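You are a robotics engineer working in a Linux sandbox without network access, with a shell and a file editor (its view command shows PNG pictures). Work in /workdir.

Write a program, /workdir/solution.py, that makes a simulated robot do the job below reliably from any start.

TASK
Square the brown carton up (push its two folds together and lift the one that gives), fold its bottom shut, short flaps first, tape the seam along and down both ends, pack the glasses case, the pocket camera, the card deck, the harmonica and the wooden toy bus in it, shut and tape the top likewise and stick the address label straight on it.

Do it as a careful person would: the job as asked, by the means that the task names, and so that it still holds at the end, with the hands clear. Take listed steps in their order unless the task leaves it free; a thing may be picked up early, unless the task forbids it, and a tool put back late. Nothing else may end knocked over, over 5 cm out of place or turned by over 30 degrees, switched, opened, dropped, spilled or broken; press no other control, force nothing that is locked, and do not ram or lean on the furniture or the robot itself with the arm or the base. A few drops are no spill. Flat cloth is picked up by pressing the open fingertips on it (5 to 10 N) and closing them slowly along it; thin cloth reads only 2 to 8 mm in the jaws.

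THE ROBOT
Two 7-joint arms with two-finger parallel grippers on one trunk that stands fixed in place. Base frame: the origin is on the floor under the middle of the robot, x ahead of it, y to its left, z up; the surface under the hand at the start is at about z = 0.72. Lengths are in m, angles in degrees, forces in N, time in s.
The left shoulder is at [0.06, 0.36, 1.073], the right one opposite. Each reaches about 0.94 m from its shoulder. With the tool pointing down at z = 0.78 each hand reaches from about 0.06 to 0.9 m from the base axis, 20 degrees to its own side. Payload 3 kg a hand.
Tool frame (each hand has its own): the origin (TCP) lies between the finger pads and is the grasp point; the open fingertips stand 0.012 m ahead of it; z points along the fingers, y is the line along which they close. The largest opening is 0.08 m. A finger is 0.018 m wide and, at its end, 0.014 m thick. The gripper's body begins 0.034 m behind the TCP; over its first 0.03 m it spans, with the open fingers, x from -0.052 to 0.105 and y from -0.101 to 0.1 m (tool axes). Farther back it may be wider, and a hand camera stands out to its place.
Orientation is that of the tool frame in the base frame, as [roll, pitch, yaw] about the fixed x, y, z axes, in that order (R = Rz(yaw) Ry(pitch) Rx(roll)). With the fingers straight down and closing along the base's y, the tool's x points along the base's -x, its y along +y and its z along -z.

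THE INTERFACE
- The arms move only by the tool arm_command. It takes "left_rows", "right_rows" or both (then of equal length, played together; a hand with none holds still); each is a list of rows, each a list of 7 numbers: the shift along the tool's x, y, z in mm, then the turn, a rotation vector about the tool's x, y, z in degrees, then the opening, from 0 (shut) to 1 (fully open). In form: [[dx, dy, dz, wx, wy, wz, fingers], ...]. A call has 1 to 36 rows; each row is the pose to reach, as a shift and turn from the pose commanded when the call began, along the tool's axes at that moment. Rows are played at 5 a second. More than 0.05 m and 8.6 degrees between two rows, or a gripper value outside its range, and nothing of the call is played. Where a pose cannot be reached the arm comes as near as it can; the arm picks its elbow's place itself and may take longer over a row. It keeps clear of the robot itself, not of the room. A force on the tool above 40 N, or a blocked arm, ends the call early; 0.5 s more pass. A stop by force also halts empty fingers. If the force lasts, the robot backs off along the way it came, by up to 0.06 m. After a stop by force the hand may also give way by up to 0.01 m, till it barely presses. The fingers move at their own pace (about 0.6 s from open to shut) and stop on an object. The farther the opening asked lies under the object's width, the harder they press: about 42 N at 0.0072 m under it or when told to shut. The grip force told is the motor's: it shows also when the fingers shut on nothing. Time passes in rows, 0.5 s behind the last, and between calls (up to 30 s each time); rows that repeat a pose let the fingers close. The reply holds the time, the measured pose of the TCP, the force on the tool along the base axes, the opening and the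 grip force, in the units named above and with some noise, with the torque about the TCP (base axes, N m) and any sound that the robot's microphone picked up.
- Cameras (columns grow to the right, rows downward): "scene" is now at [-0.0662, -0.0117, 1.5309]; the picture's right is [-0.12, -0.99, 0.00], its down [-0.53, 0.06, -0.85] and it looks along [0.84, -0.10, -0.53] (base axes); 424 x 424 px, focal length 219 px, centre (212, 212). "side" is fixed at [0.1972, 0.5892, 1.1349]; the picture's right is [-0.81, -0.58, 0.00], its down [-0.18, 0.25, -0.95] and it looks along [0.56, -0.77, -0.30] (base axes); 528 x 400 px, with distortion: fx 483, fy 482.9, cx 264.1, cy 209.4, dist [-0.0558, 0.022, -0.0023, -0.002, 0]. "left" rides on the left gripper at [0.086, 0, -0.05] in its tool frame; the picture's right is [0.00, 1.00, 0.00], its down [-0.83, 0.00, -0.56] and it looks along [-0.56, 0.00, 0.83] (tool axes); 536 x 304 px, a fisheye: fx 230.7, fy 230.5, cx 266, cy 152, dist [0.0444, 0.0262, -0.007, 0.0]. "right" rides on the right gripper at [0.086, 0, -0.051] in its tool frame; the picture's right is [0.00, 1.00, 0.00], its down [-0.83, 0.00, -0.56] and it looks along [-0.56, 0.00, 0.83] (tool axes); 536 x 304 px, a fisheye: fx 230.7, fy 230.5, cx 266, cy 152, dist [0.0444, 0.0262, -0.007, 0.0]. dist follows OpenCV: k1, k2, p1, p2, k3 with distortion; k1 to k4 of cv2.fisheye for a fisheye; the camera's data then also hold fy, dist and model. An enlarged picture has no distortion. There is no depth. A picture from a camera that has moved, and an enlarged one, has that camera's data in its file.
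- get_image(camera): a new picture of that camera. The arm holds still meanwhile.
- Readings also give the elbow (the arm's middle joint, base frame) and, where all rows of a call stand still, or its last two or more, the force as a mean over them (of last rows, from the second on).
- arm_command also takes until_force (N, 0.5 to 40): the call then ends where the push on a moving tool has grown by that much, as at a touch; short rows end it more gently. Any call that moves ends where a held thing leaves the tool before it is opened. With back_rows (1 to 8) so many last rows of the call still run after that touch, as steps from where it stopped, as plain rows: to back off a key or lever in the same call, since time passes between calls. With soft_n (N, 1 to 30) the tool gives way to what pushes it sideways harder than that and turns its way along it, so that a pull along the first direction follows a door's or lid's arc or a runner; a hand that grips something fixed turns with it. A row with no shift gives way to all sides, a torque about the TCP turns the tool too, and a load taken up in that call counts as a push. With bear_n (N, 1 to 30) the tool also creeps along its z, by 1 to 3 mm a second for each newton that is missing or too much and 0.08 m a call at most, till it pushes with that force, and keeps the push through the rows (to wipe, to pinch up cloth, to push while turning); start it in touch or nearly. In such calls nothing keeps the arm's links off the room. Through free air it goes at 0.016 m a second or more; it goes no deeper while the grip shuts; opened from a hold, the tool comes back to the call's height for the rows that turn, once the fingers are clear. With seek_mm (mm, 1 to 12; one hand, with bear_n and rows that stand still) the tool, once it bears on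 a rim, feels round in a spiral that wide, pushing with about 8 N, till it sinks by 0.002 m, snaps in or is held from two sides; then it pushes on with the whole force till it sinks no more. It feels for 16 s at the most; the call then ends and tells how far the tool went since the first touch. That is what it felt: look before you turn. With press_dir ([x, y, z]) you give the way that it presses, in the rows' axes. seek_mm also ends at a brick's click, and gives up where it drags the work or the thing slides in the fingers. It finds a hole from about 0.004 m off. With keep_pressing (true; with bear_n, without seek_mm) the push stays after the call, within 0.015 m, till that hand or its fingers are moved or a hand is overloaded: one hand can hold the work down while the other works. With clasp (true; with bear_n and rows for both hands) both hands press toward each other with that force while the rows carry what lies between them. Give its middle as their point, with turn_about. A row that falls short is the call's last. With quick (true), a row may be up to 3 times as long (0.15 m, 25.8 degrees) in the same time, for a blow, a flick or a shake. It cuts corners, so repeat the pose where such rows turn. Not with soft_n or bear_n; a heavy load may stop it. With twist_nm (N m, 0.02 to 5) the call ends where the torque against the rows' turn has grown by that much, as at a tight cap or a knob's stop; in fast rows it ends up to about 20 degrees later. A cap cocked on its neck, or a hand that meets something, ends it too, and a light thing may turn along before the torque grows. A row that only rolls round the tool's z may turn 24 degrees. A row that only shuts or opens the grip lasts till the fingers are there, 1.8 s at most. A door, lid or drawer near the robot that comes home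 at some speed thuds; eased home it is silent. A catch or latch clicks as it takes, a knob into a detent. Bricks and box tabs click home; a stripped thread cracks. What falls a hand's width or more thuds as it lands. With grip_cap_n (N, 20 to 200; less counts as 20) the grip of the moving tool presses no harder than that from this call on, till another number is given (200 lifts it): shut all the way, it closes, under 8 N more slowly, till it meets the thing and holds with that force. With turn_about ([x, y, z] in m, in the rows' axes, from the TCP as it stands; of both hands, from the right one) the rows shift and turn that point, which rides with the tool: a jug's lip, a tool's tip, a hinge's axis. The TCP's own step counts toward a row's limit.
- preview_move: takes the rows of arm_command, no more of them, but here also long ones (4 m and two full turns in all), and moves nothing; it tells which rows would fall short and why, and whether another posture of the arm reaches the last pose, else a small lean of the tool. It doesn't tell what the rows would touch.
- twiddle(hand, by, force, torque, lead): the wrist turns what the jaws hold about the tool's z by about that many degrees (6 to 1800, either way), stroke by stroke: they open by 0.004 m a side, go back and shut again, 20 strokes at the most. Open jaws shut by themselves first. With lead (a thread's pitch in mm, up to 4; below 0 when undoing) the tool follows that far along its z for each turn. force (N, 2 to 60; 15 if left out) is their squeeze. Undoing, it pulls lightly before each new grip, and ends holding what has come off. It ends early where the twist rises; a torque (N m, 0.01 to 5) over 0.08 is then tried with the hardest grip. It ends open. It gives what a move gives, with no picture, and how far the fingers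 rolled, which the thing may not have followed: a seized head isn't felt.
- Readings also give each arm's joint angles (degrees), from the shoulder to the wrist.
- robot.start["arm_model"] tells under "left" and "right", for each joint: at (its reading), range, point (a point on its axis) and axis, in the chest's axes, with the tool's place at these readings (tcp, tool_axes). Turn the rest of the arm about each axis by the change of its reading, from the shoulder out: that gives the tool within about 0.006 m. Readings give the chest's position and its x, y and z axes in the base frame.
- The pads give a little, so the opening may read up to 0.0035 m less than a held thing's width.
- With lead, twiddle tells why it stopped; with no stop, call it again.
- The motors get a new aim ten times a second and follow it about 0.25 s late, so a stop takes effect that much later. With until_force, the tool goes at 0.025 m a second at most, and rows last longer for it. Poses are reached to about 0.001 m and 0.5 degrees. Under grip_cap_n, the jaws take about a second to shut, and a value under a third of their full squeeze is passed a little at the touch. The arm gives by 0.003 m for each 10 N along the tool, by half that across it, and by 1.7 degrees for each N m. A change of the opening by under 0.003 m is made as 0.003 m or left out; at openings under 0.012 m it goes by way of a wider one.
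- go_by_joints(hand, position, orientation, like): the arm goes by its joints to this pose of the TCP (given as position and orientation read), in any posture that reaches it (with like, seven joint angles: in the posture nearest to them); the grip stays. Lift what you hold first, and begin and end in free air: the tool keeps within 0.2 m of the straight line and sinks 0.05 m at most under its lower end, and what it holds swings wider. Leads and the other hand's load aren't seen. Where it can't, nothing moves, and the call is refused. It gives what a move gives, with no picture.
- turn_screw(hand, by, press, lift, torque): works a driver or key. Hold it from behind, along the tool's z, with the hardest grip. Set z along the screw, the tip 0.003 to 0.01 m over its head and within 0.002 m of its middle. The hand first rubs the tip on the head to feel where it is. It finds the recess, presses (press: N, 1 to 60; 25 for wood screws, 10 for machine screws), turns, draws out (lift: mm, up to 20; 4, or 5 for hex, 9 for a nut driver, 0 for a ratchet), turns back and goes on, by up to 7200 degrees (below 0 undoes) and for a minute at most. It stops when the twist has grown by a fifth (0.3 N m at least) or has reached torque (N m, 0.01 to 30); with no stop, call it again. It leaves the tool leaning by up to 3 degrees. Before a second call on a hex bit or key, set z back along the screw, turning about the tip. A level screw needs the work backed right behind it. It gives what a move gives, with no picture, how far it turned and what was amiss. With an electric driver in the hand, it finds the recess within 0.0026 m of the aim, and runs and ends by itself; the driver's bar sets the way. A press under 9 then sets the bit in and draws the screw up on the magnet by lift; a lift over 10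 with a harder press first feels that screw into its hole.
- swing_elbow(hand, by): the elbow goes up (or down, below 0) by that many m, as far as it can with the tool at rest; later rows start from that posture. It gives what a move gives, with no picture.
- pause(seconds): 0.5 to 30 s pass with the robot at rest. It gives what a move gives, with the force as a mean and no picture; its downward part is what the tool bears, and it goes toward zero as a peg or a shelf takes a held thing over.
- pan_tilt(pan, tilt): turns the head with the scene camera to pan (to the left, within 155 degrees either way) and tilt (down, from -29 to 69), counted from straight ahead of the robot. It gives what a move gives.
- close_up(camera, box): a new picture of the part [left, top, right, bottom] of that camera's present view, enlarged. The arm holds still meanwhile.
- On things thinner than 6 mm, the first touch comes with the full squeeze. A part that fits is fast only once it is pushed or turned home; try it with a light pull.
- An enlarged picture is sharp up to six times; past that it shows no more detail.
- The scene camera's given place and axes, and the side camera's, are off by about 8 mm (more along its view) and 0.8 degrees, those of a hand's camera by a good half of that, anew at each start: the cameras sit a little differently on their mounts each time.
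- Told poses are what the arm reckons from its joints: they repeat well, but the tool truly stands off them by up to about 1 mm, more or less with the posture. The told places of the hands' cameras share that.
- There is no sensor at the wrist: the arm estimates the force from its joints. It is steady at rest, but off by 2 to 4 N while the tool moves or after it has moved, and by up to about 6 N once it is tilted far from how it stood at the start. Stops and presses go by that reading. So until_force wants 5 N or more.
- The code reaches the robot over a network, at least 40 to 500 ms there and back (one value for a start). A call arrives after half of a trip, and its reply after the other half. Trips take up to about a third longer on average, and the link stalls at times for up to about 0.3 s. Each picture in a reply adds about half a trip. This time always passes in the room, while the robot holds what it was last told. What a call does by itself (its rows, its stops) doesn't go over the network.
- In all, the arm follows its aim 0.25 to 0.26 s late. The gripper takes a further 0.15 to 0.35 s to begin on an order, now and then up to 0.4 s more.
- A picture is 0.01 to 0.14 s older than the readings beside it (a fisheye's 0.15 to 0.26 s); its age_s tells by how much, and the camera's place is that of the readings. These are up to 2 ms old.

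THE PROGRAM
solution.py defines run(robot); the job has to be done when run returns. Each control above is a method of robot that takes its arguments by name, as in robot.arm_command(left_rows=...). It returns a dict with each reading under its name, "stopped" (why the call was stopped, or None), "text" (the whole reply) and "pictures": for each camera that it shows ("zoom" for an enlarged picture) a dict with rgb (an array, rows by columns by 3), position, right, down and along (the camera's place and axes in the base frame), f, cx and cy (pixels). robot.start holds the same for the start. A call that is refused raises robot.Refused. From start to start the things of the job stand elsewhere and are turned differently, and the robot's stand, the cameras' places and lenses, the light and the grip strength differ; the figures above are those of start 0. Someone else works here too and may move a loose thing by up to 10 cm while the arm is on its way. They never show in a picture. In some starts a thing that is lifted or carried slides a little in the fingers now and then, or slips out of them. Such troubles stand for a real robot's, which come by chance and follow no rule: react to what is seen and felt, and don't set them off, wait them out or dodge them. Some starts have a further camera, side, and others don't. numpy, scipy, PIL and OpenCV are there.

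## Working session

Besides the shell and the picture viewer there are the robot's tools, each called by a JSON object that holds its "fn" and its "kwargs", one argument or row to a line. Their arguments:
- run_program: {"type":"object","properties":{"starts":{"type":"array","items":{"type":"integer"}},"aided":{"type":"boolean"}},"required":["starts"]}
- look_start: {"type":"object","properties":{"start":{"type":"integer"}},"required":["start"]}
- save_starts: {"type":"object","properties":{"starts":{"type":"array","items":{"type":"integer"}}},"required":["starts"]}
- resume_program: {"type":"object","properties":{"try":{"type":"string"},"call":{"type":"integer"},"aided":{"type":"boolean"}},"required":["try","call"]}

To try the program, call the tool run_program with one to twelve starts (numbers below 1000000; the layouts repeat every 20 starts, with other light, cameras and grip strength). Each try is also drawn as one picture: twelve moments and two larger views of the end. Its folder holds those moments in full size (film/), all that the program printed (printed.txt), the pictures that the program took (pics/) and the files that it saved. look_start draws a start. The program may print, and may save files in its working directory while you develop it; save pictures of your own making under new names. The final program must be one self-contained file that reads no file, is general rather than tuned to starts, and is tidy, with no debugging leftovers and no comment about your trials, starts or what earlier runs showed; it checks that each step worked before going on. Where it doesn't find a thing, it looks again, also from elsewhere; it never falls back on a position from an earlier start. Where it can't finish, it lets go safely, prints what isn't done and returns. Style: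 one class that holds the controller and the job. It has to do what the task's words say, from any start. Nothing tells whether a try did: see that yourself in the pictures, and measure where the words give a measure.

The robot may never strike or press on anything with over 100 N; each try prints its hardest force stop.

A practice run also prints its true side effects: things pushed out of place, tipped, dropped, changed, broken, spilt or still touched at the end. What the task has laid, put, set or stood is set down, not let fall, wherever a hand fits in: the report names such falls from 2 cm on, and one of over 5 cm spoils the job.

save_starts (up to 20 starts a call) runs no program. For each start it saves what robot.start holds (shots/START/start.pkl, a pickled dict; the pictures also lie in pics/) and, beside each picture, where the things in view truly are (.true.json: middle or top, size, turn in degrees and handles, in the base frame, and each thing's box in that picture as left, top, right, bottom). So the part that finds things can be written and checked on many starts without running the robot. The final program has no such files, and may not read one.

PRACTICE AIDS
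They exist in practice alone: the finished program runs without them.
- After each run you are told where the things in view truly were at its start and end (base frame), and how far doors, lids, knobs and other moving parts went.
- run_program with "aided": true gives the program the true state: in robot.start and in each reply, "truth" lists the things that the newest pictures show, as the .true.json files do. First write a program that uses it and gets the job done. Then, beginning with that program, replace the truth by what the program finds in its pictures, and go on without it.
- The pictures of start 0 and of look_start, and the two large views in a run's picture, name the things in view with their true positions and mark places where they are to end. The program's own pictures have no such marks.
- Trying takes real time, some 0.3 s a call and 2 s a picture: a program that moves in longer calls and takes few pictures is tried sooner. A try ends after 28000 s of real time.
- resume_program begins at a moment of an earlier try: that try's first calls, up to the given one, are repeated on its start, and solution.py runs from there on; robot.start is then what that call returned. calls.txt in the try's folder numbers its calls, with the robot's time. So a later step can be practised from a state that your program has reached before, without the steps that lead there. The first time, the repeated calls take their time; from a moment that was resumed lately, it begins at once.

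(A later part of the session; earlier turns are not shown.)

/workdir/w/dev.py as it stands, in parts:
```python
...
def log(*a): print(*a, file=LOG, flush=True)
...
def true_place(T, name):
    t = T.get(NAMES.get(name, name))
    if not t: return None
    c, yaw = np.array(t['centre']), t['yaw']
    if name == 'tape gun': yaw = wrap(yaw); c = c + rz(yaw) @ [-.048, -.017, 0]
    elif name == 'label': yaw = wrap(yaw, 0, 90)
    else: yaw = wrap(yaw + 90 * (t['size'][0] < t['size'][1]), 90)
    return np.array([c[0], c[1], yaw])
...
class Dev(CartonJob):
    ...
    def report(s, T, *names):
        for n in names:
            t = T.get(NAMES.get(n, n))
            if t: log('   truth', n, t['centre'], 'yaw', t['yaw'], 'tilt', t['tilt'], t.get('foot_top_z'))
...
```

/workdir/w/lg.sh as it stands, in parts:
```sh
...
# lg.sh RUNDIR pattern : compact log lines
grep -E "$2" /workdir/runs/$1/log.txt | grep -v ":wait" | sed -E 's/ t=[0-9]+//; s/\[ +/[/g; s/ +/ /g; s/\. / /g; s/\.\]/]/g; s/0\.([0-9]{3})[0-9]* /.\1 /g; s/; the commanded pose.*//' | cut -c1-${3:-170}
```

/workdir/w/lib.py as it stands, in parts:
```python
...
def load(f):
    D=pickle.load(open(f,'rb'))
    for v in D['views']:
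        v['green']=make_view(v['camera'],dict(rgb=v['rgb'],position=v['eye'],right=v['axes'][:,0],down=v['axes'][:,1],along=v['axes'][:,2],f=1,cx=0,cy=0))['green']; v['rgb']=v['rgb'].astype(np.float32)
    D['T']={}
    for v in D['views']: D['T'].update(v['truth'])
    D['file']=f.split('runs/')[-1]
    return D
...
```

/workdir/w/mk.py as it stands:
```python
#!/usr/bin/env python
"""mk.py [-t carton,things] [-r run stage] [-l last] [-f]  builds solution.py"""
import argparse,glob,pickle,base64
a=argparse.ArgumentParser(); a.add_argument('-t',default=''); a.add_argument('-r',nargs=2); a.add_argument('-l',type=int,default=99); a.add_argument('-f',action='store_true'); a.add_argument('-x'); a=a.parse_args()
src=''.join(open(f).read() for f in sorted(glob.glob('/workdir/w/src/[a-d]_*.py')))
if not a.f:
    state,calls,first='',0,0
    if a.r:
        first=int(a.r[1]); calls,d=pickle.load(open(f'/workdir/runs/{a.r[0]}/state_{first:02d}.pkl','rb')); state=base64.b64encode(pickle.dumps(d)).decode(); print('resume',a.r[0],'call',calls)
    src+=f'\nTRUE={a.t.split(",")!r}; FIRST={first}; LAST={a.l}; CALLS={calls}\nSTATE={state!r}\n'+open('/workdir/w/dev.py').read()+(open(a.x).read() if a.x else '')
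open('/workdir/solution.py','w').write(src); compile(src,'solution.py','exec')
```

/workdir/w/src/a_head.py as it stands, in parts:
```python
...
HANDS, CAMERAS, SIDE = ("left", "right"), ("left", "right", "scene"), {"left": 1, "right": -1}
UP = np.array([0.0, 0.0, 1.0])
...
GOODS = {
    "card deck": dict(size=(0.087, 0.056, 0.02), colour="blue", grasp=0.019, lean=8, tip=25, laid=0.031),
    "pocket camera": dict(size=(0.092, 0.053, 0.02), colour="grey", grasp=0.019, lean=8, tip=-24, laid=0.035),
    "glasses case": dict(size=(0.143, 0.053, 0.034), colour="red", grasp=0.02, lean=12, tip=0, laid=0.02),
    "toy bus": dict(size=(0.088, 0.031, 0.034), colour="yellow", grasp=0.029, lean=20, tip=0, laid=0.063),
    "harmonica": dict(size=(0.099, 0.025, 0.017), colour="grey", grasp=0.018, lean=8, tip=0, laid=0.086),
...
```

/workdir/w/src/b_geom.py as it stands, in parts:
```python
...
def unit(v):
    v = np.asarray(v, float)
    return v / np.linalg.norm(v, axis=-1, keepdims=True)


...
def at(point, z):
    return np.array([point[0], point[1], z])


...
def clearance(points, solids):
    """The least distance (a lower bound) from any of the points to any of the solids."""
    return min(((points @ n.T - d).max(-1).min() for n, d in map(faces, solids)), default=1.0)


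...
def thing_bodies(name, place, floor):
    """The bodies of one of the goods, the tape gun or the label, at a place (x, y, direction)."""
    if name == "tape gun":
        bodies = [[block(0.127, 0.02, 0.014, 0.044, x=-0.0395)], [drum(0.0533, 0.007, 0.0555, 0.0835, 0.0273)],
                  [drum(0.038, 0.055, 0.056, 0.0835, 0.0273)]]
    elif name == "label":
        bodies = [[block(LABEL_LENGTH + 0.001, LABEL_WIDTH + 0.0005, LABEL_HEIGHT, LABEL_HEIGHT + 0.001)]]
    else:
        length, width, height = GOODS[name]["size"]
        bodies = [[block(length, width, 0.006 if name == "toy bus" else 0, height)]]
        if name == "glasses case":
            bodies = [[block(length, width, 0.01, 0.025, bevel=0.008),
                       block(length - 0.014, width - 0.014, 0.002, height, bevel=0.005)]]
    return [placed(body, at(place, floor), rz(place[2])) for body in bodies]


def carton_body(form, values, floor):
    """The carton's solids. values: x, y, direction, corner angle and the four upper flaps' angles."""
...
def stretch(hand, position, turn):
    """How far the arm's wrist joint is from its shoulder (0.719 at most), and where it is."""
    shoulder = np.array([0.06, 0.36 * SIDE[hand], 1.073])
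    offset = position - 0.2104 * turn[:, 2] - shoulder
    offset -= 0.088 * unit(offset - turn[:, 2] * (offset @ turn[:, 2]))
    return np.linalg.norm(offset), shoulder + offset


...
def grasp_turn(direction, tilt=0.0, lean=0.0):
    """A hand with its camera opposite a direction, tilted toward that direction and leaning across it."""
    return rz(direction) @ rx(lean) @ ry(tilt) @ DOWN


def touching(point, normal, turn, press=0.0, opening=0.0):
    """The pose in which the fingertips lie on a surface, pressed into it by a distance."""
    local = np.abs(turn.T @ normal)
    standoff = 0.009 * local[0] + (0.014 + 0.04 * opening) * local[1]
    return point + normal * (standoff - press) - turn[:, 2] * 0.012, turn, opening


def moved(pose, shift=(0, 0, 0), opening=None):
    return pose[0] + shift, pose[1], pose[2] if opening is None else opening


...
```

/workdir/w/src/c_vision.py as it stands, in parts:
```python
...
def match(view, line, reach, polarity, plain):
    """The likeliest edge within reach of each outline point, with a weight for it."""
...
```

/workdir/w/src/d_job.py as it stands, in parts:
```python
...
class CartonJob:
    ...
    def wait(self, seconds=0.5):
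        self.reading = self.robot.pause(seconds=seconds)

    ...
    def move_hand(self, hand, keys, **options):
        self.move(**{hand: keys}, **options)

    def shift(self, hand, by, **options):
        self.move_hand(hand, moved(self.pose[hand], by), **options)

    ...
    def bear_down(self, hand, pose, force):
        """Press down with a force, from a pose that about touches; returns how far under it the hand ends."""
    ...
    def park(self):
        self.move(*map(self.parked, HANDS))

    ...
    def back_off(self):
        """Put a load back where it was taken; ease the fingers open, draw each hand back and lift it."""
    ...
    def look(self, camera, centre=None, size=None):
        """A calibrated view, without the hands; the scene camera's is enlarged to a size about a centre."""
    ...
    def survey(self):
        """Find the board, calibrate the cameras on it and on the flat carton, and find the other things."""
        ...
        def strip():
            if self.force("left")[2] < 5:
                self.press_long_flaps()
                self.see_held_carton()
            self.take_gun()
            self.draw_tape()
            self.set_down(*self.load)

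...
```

```bash
cd /workdir; cat > w/mv.py <<'EOF'
#!/usr/bin/env python
"""mv.py run dirs: where the truth shows a thing moved between two pictures with no take in between"""
import sys,re,numpy as np
for d in sys.argv[1:]:
    last={}; st=''; prev=''
    for l in open(d+'/log.txt'):
        if l.startswith('====='): st=l.split()[1]
        w=l.split()
        if len(w)>1 and w[0].isdigit() and 'get_image' not in l and 'close_up' not in l:
            prev=w[0]+' '+w[1]
        if 'TROUBLE' in l: print(d[5:],st,'  ',l.strip()[8:90])
        if len(w)>1 and w[1] in('set_down','lay_in') and 'cur' in dir(): last.pop(cur,None)
        m=re.match(r'\s+(?:NOT FOUND|found) ([a-z ]+) \[(.*?)\] ERR \[(.*?)\]',l)
        if m:
            n=m.group(1); p=np.array(m.group(2).split(),float)-np.array(m.group(3).split(),float)*[.001,.001,1]; cur=n
            if n in last and np.linalg.norm(p[:2]-last[n][:2])>.012: print(d[5:],st,'MOVED',n,np.round(last[n],3),'->',np.round(p,3),'d=%.3f'%np.linalg.norm(p[:2]-last[n][:2]),'after',prev)
            last[n]=p
EOF
python w/mv.py runs/081_* runs/082_* | cut -c1-170
```

```text
081_start8 6 MOVED toy bus [ 0.695 -0.465 90.017] -> [ 0.673 -0.527 91.018] d=0.066 after 104 approach:wait
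081_start8 13    13 RuntimeError("stopped in row 6 (right hand): the force on the tool changed by a
081_start8 13    13 RuntimeError("stopped in row 6 (right hand): the force on the tool changed by a
081_start8 13    13 RuntimeError("stopped in row 6 (right hand): the force on the tool changed by a
081_start8 13    13 RuntimeError("stopped in row 6 (right hand): the force on the tool changed by a
081_start8 13    13 RuntimeError("stopped in row 6 (right hand): the force on the tool changed by a
081_start8 13    13 RuntimeError("stopped in row 6 (right hand): the force on the tool changed by a
081_start8 13    13 RuntimeError(RuntimeError("stopped in row 6 (right hand): the force on the tool
082_start10 6 MOVED toy bus [ 0.687 -0.457 90.02 ] -> [ 0.629 -0.45  85.025] d=0.058 after 103 approach:wait
082_start13 11    11 RuntimeError('no proper hold on the pocket camera')
082_start13 11 MOVED pocket camera [5.83000e-01 8.80000e-02 1.00013e+02] -> [5.8300e-01 3.0000e-03 9.7992e+01] d=0.085 after 305 settle:wait
082_start16 12    12 RuntimeError('stopped in row 5 (left hand): the held thing left the tool; the c
082_start18 6 MOVED toy bus [ 0.696 -0.456 88.98 ] -> [ 0.765 -0.466 90.953] d=0.070 after 104 approach:wait
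082_start18 11    11 RuntimeError('stopped in row 9 (right hand): the held thing left the tool; the 
082_start18 11    11 RuntimeError('stopped in row 5 (right hand): the held thing left the tool; the 
082_start18 13    13 RuntimeError('no clear grasp on the toy bus')
082_start18 13    13 RuntimeError('no clear grasp on the toy bus')
082_start18 13    13 RuntimeError('no clear grasp on the toy bus')
082_start18 13    13 RuntimeError('no clear grasp on the toy bus')
082_start18 13    13 RuntimeError('no clear grasp on the toy bus')
082_start18 13    13 RuntimeError('no clear grasp on the toy bus')
082_start18 13    13 RuntimeError(RuntimeError('no clear grasp on the toy bus'))
082_start21 11    11 RuntimeError("stopped in row 6 (left hand): the force on the tool changed by as
082_start21 11 MOVED pocket camera [ 0.77   0.195 90.007] -> [ 0.714  0.14  91.002] d=0.078 after 253 approach:wait
082_start21 11 MOVED harmonica [ 0.66   0.12  89.997] -> [ 0.647  0.123 76.976] d=0.013 after 269 approach:wait
082_start21 11    11 RuntimeError('no clear grasp on the pocket camera')
082_start4 13    13 RuntimeError('stopped in row 9 (right hand): the held thing left the tool; the 
082_start4 13    13 RuntimeError('stopped in row 3 (right hand): the arm was blocked (forearm on so
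082_start4 14    14 RuntimeError('no proper hold on the harmonica')
082_start4 14 MOVED harmonica [ 0.674  0.12  88.968] -> [ 0.639  0.184 90.008] d=0.073 after 488 settle:wait
082_start6 6 MOVED toy bus [ 0.69  -0.462 89.981] -> [ 0.61  -0.488 91.969] d=0.084 after 103 approach:wait
```

```bash
cd /workdir
cat > w/x_drag.py <<'EOF'

def _steps(s):
    def go():
        s.survey()
        s.park()
        for name,hand,az,tilt,by,N,off in (("toy bus","right",0,35,(-.04,0,0),5,.008),("toy bus","right",0,35,(0,.03,0),5,0),("harmonica","left",0,20,(-.04,0,0),5,.004),
                                 ("pocket camera","left",0,20,(0,.04,0),5,0),("card deck","left",0,20,(-.04,0,0),5,0),("glasses case","left",0,40,(-.03,0,0),5,0),("card deck","left",0,0,(-.03,0,0),8,0)):
            try:
                p=s.places[name]; h={"pocket camera":.022}.get(name,GOODS[name]["size"][2])
                turn=grasp_turn(az,-tilt) if 0 else grasp_turn(az,tilt)
                pose=touching(at(p,s.floor+h)+[off,-.03*(name=="pocket camera"),0],UP,turn)
                s.move_hand(hand,moved(pose,UP*.12)); s.wait(); s.look(hand); s.report(s.robot.truth,name)
                s.move_hand(hand,moved(pose,UP*.03))
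                d=s.bear_down(hand,pose,N); log('   depth',d)
                for k in range(2): s.shift(hand,np.array(by)/2,step=.004)
                s.shift(hand,UP*.12); s.wait(); s.look(hand); s.report(s.robot.truth,name); log('   WANTED',name,by)
                t=true_place(s.robot.truth,name)
                if t is not None: s.places[name]=t
            except RuntimeError as e:
                s.back_off()
    return [("x",go)]
Dev.steps=_steps
EOF
python w/mk.py -x w/x_drag.py
```

```text
(no output)
```

{"fn": "run_program", "kwargs": {
  "starts": [1],
  "aided": true
}}

```text
start 1: the program ran to its end; ended at 144 s after 101 calls; force stops 0; side effects: none; picture: runs/083_start1/film.png
truly, at the start (base frame, m): brown carton middle [0.705, -0.11, 0.731], turned -90.0 degrees; glasses case middle [0.87, 0.12, 0.746], turned -90.0 degrees; brown carton inside top [0.66, -0.11, 0.812], turned -90.0 degrees; pocket camera middle [0.77, 0.195, 0.743], turned -90.0 degrees; card deck middle [0.77, 0.074, 0.738], turned -90.0 degrees; harmonica middle [0.66, 0.12, 0.739], turned -90.0 degrees; wooden toy bus middle [0.695, -0.465, 0.746], turned -90.0 degrees; address label middle [0.825, -0.475, 0.804], turned -90.0 degrees; brown carton back bottom flap middle [0.614, -0.27, 0.74], turned to 0.0 degrees (shut 90.0, open 0.0); brown carton front bottom flap middle [0.614, -0.11, 0.731], turned to 0.0 degrees (shut 90.0, open 0.0); brown carton left bottom flap middle [0.618, -0.08, 0.737], turned to 0.0 degrees (shut 90.0, open 0.0); brown carton back wall middle [0.705, -0.27, 0.74], turned to 178.0 degrees (shut 90.0, open 0.0); brown carton left wall middle [0.705, -0.08, 0.737], turned to 2.0 degrees (shut 90.0, open 0.0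); green work board middle [0.735, -0.21, 0.724], turned -90.0 degrees; brown carton back top flap middle [0.796, -0.27, 0.74], turned to 0.0 degrees (shut 90.0, open 0.0); brown carton left top flap middle [0.792, -0.08, 0.737], turned to 0.0 degrees (shut 90.0, open 0.0)
truly, at the end (base frame, m): brown carton middle [0.705, -0.11, 0.731], turned -90.0 degrees; glasses case middle [0.87, 0.12, 0.746], turned -90.0 degrees; brown carton inside top [0.66, -0.11, 0.812], turned -90.0 degrees; pocket camera middle [0.77, 0.195, 0.743], turned -90.0 degrees; card deck middle [0.743, 0.075, 0.738], turned -86.0 degrees; harmonica middle [0.629, 0.115, 0.739], turned -72.0 degrees; wooden toy bus middle [0.695, -0.465, 0.746], turned -90.0 degrees; address label middle [0.825, -0.475, 0.804], turned -90.0 degrees; brown carton left wall middle [0.705, -0.08, 0.737], turned to 2.0 degrees (shut 90.0, open 0.0); brown carton left top flap middle [0.792, -0.08, 0.737], turned to 0.0 degrees (shut 90.0, open 0.0); label feeder middle [0.851, -0.475, 0.766], turned -90.0 degrees; brown carton left bottom flap middle [0.618, -0.08, 0.737], turned to 0.0 degrees (shut 90.0, open 0.0); brown carton front top flap middle [0.796, -0.11, 0.731], turned to 0.0 degrees (shut 90.0, open 0.0); red tape gun middle [0.728, -0.605, 0.758], turned 0.0 degrees; brown carton front bottom flap middle [0.614, -0.11, 0.731], turned to 0.0 degrees (shut 90.0, open 0.0); brown carton back wall middle [0.705, -0.27, 0.74], turned to 178.0 degrees (shut 90.0, open 0.0)
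truly, parts that move: brown carton back bottom flap turns from 90 (shut) to 0 (open) degrees: 0 at the start, 0 to 0 on the way, 0 at the end; brown carton front bottom flap turns from 90 (shut) to 0 (open) degrees: 0 at the start, 0 to 0 on the way, 0 at the end; brown carton left bottom flap turns from 90 (shut) to 0 (open) degrees: 0 at the start, 0 to 0 on the way, 0 at the end; brown carton back wall turns from 90 (shut) to 0 (open) degrees: 178 at the start, 178 to 178 on the way, 178 at the end; brown carton left wall turns from 90 (shut) to 0 (open) degrees: 2 at the start, 2 to 2 on the way, 2 at the end; brown carton back top flap turns from 90 (shut) to 0 (open) degrees: 0 at the start, 0 to 0 on the way, 0 at the end; brown carton left top flap turns from 90 (shut) to 0 (open) degrees: 0 at the start, 0 to 0 on the way, 0 at the end; top bedroom chest drawer slides from 0 (shut) to 313 (open) mm: 0 at the start, 0 to 0 on the way, 0 at the end
The carton is packed, taped and labelled.
```

```bash
cd /workdir; sed -n '/found harmonica/,$p' runs/083_start1/log.txt | grep -E "truth|WANTED|depth| go |TROUBLE|##" | sed -E 's/ t=[0-9]+//; s/\[ +/[/g; s/ +/ /g; s/ q[-0-9,]+//' | cut -c1-130 | grep -vE "go.* 0\.(8[0-9]|7[89])[0-9]*\]" 
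```

```text
 truth toy bus [0.695, -0.465, 0.746] yaw -90.0 tilt 0 [0.729, 0.763]
 depth -0.0021739130434782483
33 go |r p[0.6698 -0.4656 0.9011] F[0. -2. -0.] g0.0000
 truth toy bus [0.695, -0.465, 0.746] yaw -90.0 tilt 0 [0.729, 0.763]
 WANTED toy bus (-0.04, 0, 0)
36 go |r p[0.703 -0.4644 0.9009] F[-0. -2. 1.] g0.0000
 truth toy bus [0.695, -0.465, 0.746] yaw -90.0 tilt 0 [0.729, 0.763]
 depth -0.004130434782608661
47 go |r p[0.7016 -0.435 0.9028] F[-0. -1. 0.] g0.0000
 truth toy bus [0.695, -0.465, 0.746] yaw -90.0 tilt 0 [0.729, 0.763]
 WANTED toy bus (0, 0.03, 0)
50 go |l p[0.6691 0.1194 0.882 ] F[0. -0. 1.] g0.0000
 truth harmonica [0.66, 0.12, 0.739] yaw -90.0 tilt 0 [0.729, 0.749]
 depth 0.0003043478260869037
57 go |l p[0.6518 0.1201 0.7639] F[4. -0. 5.] g0.0000
58 go |l p[0.6311 0.1206 0.764 ] F[4. -0. 6.] g0.0000
 truth harmonica [0.63, 0.115, 0.739] yaw -72.0 tilt 0 [0.729, 0.749]
 WANTED harmonica (-0.04, 0, 0)
 TROUBLE RuntimeError('left hand out of reach, approached as far as the arm can: row 4 (row 4: the arm is stretched; short by 0.00
65 back_off |l p[0.7666 0.1638 0.8962] F[-0. -0. -0.] g0.0101 ## left hand out of reach, approached as far as the arm can: row 1 (
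66 back_off |l p[0.7643 0.1641 0.9247] F[0. -0. -0.] g0.0101 ## left hand out of reach, approached as far as the arm can: row 2 (r
71 go |l p[0.7635 0.1598 0.9222] F[-1. -1. 1.] g0.0000 ## left hand out of reach, approached as far as the arm can: row 1 (row 1: 
 TROUBLE RuntimeError('left hand out of reach, approached as far as the arm can: row 1 (row 1: the arm is stretched; short by 0.02
74 back_off |l p[0.7634 0.1597 0.9253] F[-0. -2. -1.] g0.0101 ## left hand out of reach, approached as far as the arm can: row 1 (
78 back_off |r p[0.7225 -0.4344 0.9541] F[2. -3. 1.] g0.0199 ## right hand out of reach, approached as far as the arm can: row 1 (
80 go |l p[0.7622 0.1602 0.9542] F[0. -1. 0.] g0.0000 ## left hand out of reach, approached as far as the arm can: row 1 (row 1: t
 TROUBLE RuntimeError('left hand out of reach, approached as far as the arm can: row 1 (row 1: the arm is stretched; short by 0.03
83 back_off |l p[0.7611 0.1603 0.956 ] F[0. -0. -0.] g0.0101 ## left hand out of reach, approached as far as the arm can: row 1 (r
87 back_off |r p[0.7235 -0.4341 0.9554] F[1. -0. -1.] g0.0300 ## right hand out of reach, approached as far as the arm can: row 1 
 truth card deck [0.77, 0.074, 0.738] yaw -90.0 tilt 0 [0.729, 0.748]
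 depth 0.0059130434782608265
97 go |l p[0.7576 0.0735 0.7608] F[6. 0. 5.] g0.0000
98 go |l p[0.7421 0.0743 0.7608] F[4. 0. 4.] g0.0000
 truth card deck [0.743, 0.075, 0.738] yaw -86.0 tilt 0 [0.729, 0.748]
 WANTED card deck (-0.03, 0, 0)
```

```bash
cd /workdir; cat w/kin.py | head -50; cat w/t15.py; cat w/lib.py | head -30; cat w/ed.py
```

```text
import numpy as np, pickle
from scipy.spatial.transform import Rotation as Rot
from base import *
ST=pickle.load(open('/workdir/shots/0/start.pkl','rb'))
CH=np.array([0,0,1.073])
def rodr(a,t):
    K=np.array([[0,-a[2],a[1]],[a[2],0,-a[0]],[-a[1],a[0],0]]); return np.eye(3)+np.sin(t)*K+(1-np.cos(t))*K@K
class Arm:
    def __init__(s,h,st=ST):
        m=st['arm_model'][h]; s.h=h
        s.q0=np.array(m['at']); s.rng=np.array(m['range']); s.pt=np.array(m['point'])+CH; s.ax=np.array([unit(a) for a in m['axis']])
        s.tcp=np.array(m['tcp'])+CH; s.R0=Rot.from_matrix(np.array(m['tool_axes']).T).as_matrix()
    def fk(s,q,full=False):
        R=np.eye(3); t=np.zeros(3); P=[];A=[]
        for i in range(7):
            P.append(R@s.pt[i]+t); A.append(R@s.ax[i])
            Q=rodr(s.ax[i],np.radians(q[i]-s.q0[i]))
            t=t+R@(s.pt[i]-Q@s.pt[i]); R=R@Q
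        p=R@s.tcp+t; Rt=R@s.R0
        return (p,Rt,np.array(P),np.array(A)) if full else (p,Rt)
    def ik(s,p,R,q,it=60,margin=3,centre=0.0):
        q=np.array(q,float); lo,hi=s.rng[:,0]+margin,s.rng[:,1]-margin
        for k in range(it):
            pp,RR,P,A=s.fk(q,True)
            e=np.r_[p-pp,0.3*Rot.from_matrix(R@RR.T).as_rotvec()]
            if np.linalg.norm(e)<2e-4 and (centre==0 or k>8): break
            J=np.vstack([np.cross(A,pp-P).T,0.3*A.T])
            w=np.ones(7)
            for _ in range(3):
                Jw=J*w; Ji=Jw.T@np.linalg.inv(Jw@Jw.T+1e-4*np.eye(6))
                dq=w*(Ji@e)
                if centre:
                    u=(q-(lo+hi)/2)/((hi-lo)/2); g=-centre*u**5
                    dq+=w*((np.eye(7)-Ji@Jw)@g)
                bad=((q<=lo+1e-6)&(dq<0))|((q>=hi-1e-6)&(dq>0))
                if not (bad&(w>0)).any(): break
                w[bad]=0
            dq=np.degrees(dq); dq*=min(1,15/max(1e-9,abs(dq).max()))
            q=np.clip(q+dq,lo,hi)
        pp,RR=s.fk(q)
        return q,np.linalg.norm(p-pp),np.degrees(np.linalg.norm(Rot.from_matrix(R@RR.T).as_rotvec()))
    def solve(s,p,R,n=12,seed=0):
        rs=np.random.RandomState(seed); out=[]
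        for k in range(n):
            q0=s.q0 if k==0 else s.rng[:,0]+rs.rand(7)*(s.rng[:,1]-s.rng[:,0])
            q,ep,er=s.ik(np.array(p,float),R,q0)
            if ep<1e-3 and er<0.5: out.append(q)
        return out
    def track(s,poses,q=None,centre=0.1):
        q=s.q0 if q is None else q; out=[]
exec(open('/workdir/w/lib.py').read())
for f in sys.argv[1:]:
    D=pickle.load(open(f,'rb'))
    if len(D['views'])!=2 or D['name'] not in GOODS: continue
    j=CartonJob.__new__(CartonJob); j.__dict__.update({k:D[k] for k in('floor','form','carton','places','board')}); j.stopped_grasps=[]; n=D['name']; t=time.process_time()
    h='right'; p=j.plan_grasp(h,n,j.places[n],True)
    if p is None: h='left'; p=j.plan_grasp(h,n,j.places[n],False)
    print(f[5:22],n,h,None if p is None else (np.round(p[0]-at(j.places[n],j.floor),3),np.round(split_turn(h,p[1])),round(stretch(h,*p[:2])[0],3)),'%.1fs'%(time.process_time()-t))
import pickle,glob,sys,time,warnings
warnings.filterwarnings('ignore')
for _f in sorted(glob.glob('/workdir/w/src/[a-d]_*.py')): exec(compile(open(_f).read(),_f,'exec'))
np.set_printoptions(precision=4,suppress=True,linewidth=180)
def things(t):
    t=t or []; t=t['things'] if isinstance(t,dict) else t
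    return {x['name']:x for x in t}
def draw(view,solids,others=(),s=2,crop=None,g=0.8,polarity=1,plain=0.3):
    im=cv2.resize((255*(view['rgb']/255)**g).astype(np.uint8),None,fx=s,fy=s,interpolation=cv2.INTER_CUBIC)
    L=outline(view,solids,others)
    if len(L['points']):
        px=(project(view,L['points'])+0.5)*s-0.5
        for p in px: cv2.circle(im,tuple(int(x) for x in np.round(p)),1,(0,255,255),-1)
        if crop:
            lo=np.maximum(px.min(0)-crop,0).astype(int); hi=(px.max(0)+crop).astype(int); im=im[lo[1]:hi[1],lo[0]:hi[0]]
    return im
def sheet(ims,cols,w=None,out='/workdir/w/v.png'):
    if w: ims=[cv2.resize(i,None,fx=w/max(i.shape[:2]),fy=w/max(i.shape[:2]),interpolation=cv2.INTER_AREA) for i in ims]
    rows=[ims[i:i+cols] for i in range(0,len(ims),cols)]
    R=[np.hstack([np.pad(i,((0,max(j.shape[0] for j in r)-i.shape[0]+2),(0,2),(0,0))) for i in r]) for r in rows]
    W=max(r.shape[1] for r in R); M=np.vstack([np.pad(r,((0,0),(0,W-r.shape[1]),(0,0))) for r in R]); cv2.imwrite(out,M[...,::-1]); print(M.shape)
def ortho(view,c,reach,z,cell=0.0005,tick=0.01,g=0.8):
    grid,P=plan_of([view],c,reach,z,lambda v:[v['green']],cell); im=lookup(view['rgb'],project(view,grid)); im=np.ascontiguousarray((255*(im/255)**g).astype(np.uint8)[::-1,::-1])
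    H,W=im.shape[:2]; x1,y1=grid[-1,-1,:2]
    for x in np.arange(-40,41)*tick:
        for y in np.arange(-60,61)*tick:
            r,k=int(round((x1-c[0]-x)/cell)),int(round((y1-c[1]-y)/cell))
            if 0<=r<H and 0<=k<W:
                im[r,k]=(0,255,255)
                if round(x/tick)%5==0 and round(y/tick)%5==0: cv2.circle(im,(k,r),2,(255,0,255),-1)
def edit(p,*pairs):
    p='/workdir/w/src/'+p if '/' not in p else p
    s=open(p).read()
    for a,b in pairs:
        assert s.count(a)==1,(s.count(a),a)
        s=s.replace(a,b)
    open(p,'w').write(s)
def between(p,a,b,new):
    p='/workdir/w/src/'+p if '/' not in p else p
    s=open(p).read(); assert s.count(a)==1,(s.count(a),a); i=s.index(a); j=s.index(b,i) if b else len(s)
    open(p,'w').write(s[:i]+new+s[j:])
```

```bash
cd /workdir; cat > w/t16.py <<'EOF'
exec(open('/workdir/w/lib.py').read())
import re; sys.path.insert(0,'/workdir/w'); import kin
def est(hand,position,turn):
    shoulder=np.array([0.06,0.36*SIDE[hand],1.073]); length,wrist=stretch(hand,position,turn); z=turn[:,2]; out=[]
    axis=unit(wrist-shoulder); a=(0.327**2-0.393**2+length**2)/(2*length)
    elbow=shoulder+axis*a+unit(UP-axis*axis[2])*np.sqrt(max(.327**2-a*a,0))
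    for src in (shoulder,elbow):
        f=wrist-src; o=unit(f-z*(f@z)); w=position-.2104*z-.088*o
        out.append(w+np.outer([0,.04,.08],np.cross(o,z)))
    return out
for d in sorted(glob.glob('/workdir/runs/082_*')):
    L=open(d+'/log.txt').read().split('\n'); st=0; k=0
    for l in L:
        if l.startswith('====='): st=int(l.split()[1])
        m=re.match(r'\d+ take .*\|(\w) p\[(.*?)\].* g(\S+) q(\S+)',l)
        if m and st in(11,13) and m.group(1)=='r' and float(m.group(3))>.055 and (float(m.group(2).split()[2])<.78 or 'leant' in l):
            h='right'; q=np.array(m.group(4).split(','),float); A=kin.Arm(h); p,R,P,X=A.fk(q,True)
            w=P[5]+X[5]*((P[4]-P[5])@X[5]); o=unit(p-.2104*R[:,2]-w); true=w+np.outer([0,.04,.08],np.cross(o,R[:,2]))
            D=pickle.load(open(d+'/state_%02d.pkl'%st,'rb'))[1]; C=carton_body(D['form'],D['carton'],D['floor'])
            e=est(h,p,R); print(d[-7:],st,q.astype(int),'clear true %.3f  shoulder %.3f elbow %.3f'%(clearance(true,C),clearance(e[0],C),clearance(e[1],C)),'errs %.3f %.3f'%(np.linalg.norm(e[0]-true,axis=1).max(),np.linalg.norm(e[1]-true,axis=1).max()),'LEANT' if 'leant' in l else '')
EOF
OMP_NUM_THREADS=1 python w/t16.py
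```

```text
start10 11 [ 36  47   4 101  21  17  98] clear true 0.115  shoulder 0.094 elbow 0.111 errs 0.030 0.006 
start10 11 [ 36  47   4 101  21  17  98] clear true 0.115  shoulder 0.094 elbow 0.111 errs 0.030 0.006 
start10 13 [ -8  37  -2 115  32  32  56] clear true 0.079  shoulder 0.074 elbow 0.082 errs 0.044 0.014 
start12 11 [ 29  50  11  95  10  28 106] clear true 0.112  shoulder 0.103 elbow 0.117 errs 0.013 0.010 
start12 13 [ -6  42  -2 108  60  22  23] clear true 0.073  shoulder 0.062 elbow 0.076 errs 0.082 0.020 
start13 11 [ 35  47   6 102  17  17 101] clear true 0.116  shoulder 0.102 elbow 0.115 errs 0.024 0.004 
start13 11 [ 32  47   5  97 -24  45 -42] clear true 0.084  shoulder 0.099 elbow 0.090 errs 0.030 0.013 
start13 13 [ -9  43  -4 106  59  25  21] clear true 0.116  shoulder 0.117 elbow 0.112 errs 0.079 0.022 
start15 11 [ 28  50  11  96   9  28 105] clear true 0.093  shoulder 0.084 elbow 0.098 errs 0.012 0.010 
start15 11 [ 28  50  11  96   9  28 105] clear true 0.093  shoulder 0.084 elbow 0.098 errs 0.012 0.010 
start15 13 [-12  41   5 110  55  17  26] clear true 0.073  shoulder 0.062 elbow 0.075 errs 0.079 0.014 
start16 11 [ 27  50  12  95   9  28 106] clear true 0.088  shoulder 0.080 elbow 0.094 errs 0.012 0.011 
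start16 13 [ -9  41   1 109  59  20  25] clear true 0.086  shoulder 0.075 elbow 0.088 errs 0.083 0.017 
start18 11 [ 22  60  28  77 -43  61 -33] clear true 0.165  shoulder 0.183 elbow 0.178 errs 0.042 0.031 
start18 11 [ 34  54   5  82 -18  55 -32] clear true 0.130  shoulder 0.141 elbow 0.136 errs 0.020 0.010 
start18 11 [ 36  54   2  83 -15  54 -34] clear true 0.127  shoulder 0.136 elbow 0.131 errs 0.017 0.007 
start20 11 [ 27  51  12  93   8  29 105] clear true 0.097  shoulder 0.090 elbow 0.103 errs 0.011 0.011 
start20 11 [ 27  51  12  93   8  29 104] clear true 0.097  shoulder 0.090 elbow 0.103 errs 0.011 0.011 
start20 13 [ -5  42  -3 108  62  22  23] clear true 0.081  shoulder 0.069 elbow 0.083 errs 0.085 0.021 
start21 11 [ 22  48  16  96 -37  48 -42] clear true 0.077  shoulder 0.098 elbow 0.088 errs 0.044 0.025 
start21 13 [ -8  42   0 109  58  21  24] clear true 0.081  shoulder 0.072 elbow 0.079 errs 0.081 0.019 
_start4 11 [ 23  61  26  76 -42  61 -36] clear true 0.158  shoulder 0.176 elbow 0.170 errs 0.041 0.029 
_start4 13 [ -8  42   0 108  58  21  25] clear true 0.085  shoulder 0.074 elbow 0.083 errs 0.080 0.019 
_start4 13 [  -3   38   -3  116   -8    0 -110] clear true 0.049  shoulder 0.050 elbow 0.053 errs 0.014 0.004 LEANT
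_start4 13 [  -4   44   -3  109  -15   10 -119] clear true 0.023  shoulder 0.028 elbow 0.026 errs 0.023 0.005 LEANT
_start4 13 [41 49 -2 94 28 31 96] clear true 0.113  shoulder 0.090 elbow 0.103 errs 0.035 0.014 
_start6 11 [ 25  56  23  84 -43  54 -32] clear true 0.162  shoulder 0.180 elbow 0.173 errs 0.045 0.030 
_start6 11 [ 25  56  23  84 -43  54 -32] clear true 0.162  shoulder 0.180 elbow 0.173 errs 0.045 0.030 
_start6 13 [-10  36  -5 116  31  34  47] clear true 0.091  shoulder 0.098 elbow 0.093 errs 0.043 0.016 
_start8 11 [ 24  59  24  79 -40  59 -35] clear true 0.152  shoulder 0.169 elbow 0.164 errs 0.040 0.029 
_start8 13 [-13  42   5 109  53  19  27] clear true 0.083  shoulder 0.078 elbow 0.082 errs 0.075 0.013 
_start9 11 [ 31  50   8  95  14  28 104] clear true 0.099  shoulder 0.086 elbow 0.100 errs 0.018 0.005 
_start9 13 [ -8  41   1 110  58  19  24] clear true 0.071  shoulder 0.061 elbow 0.074 errs 0.082 0.018 
```

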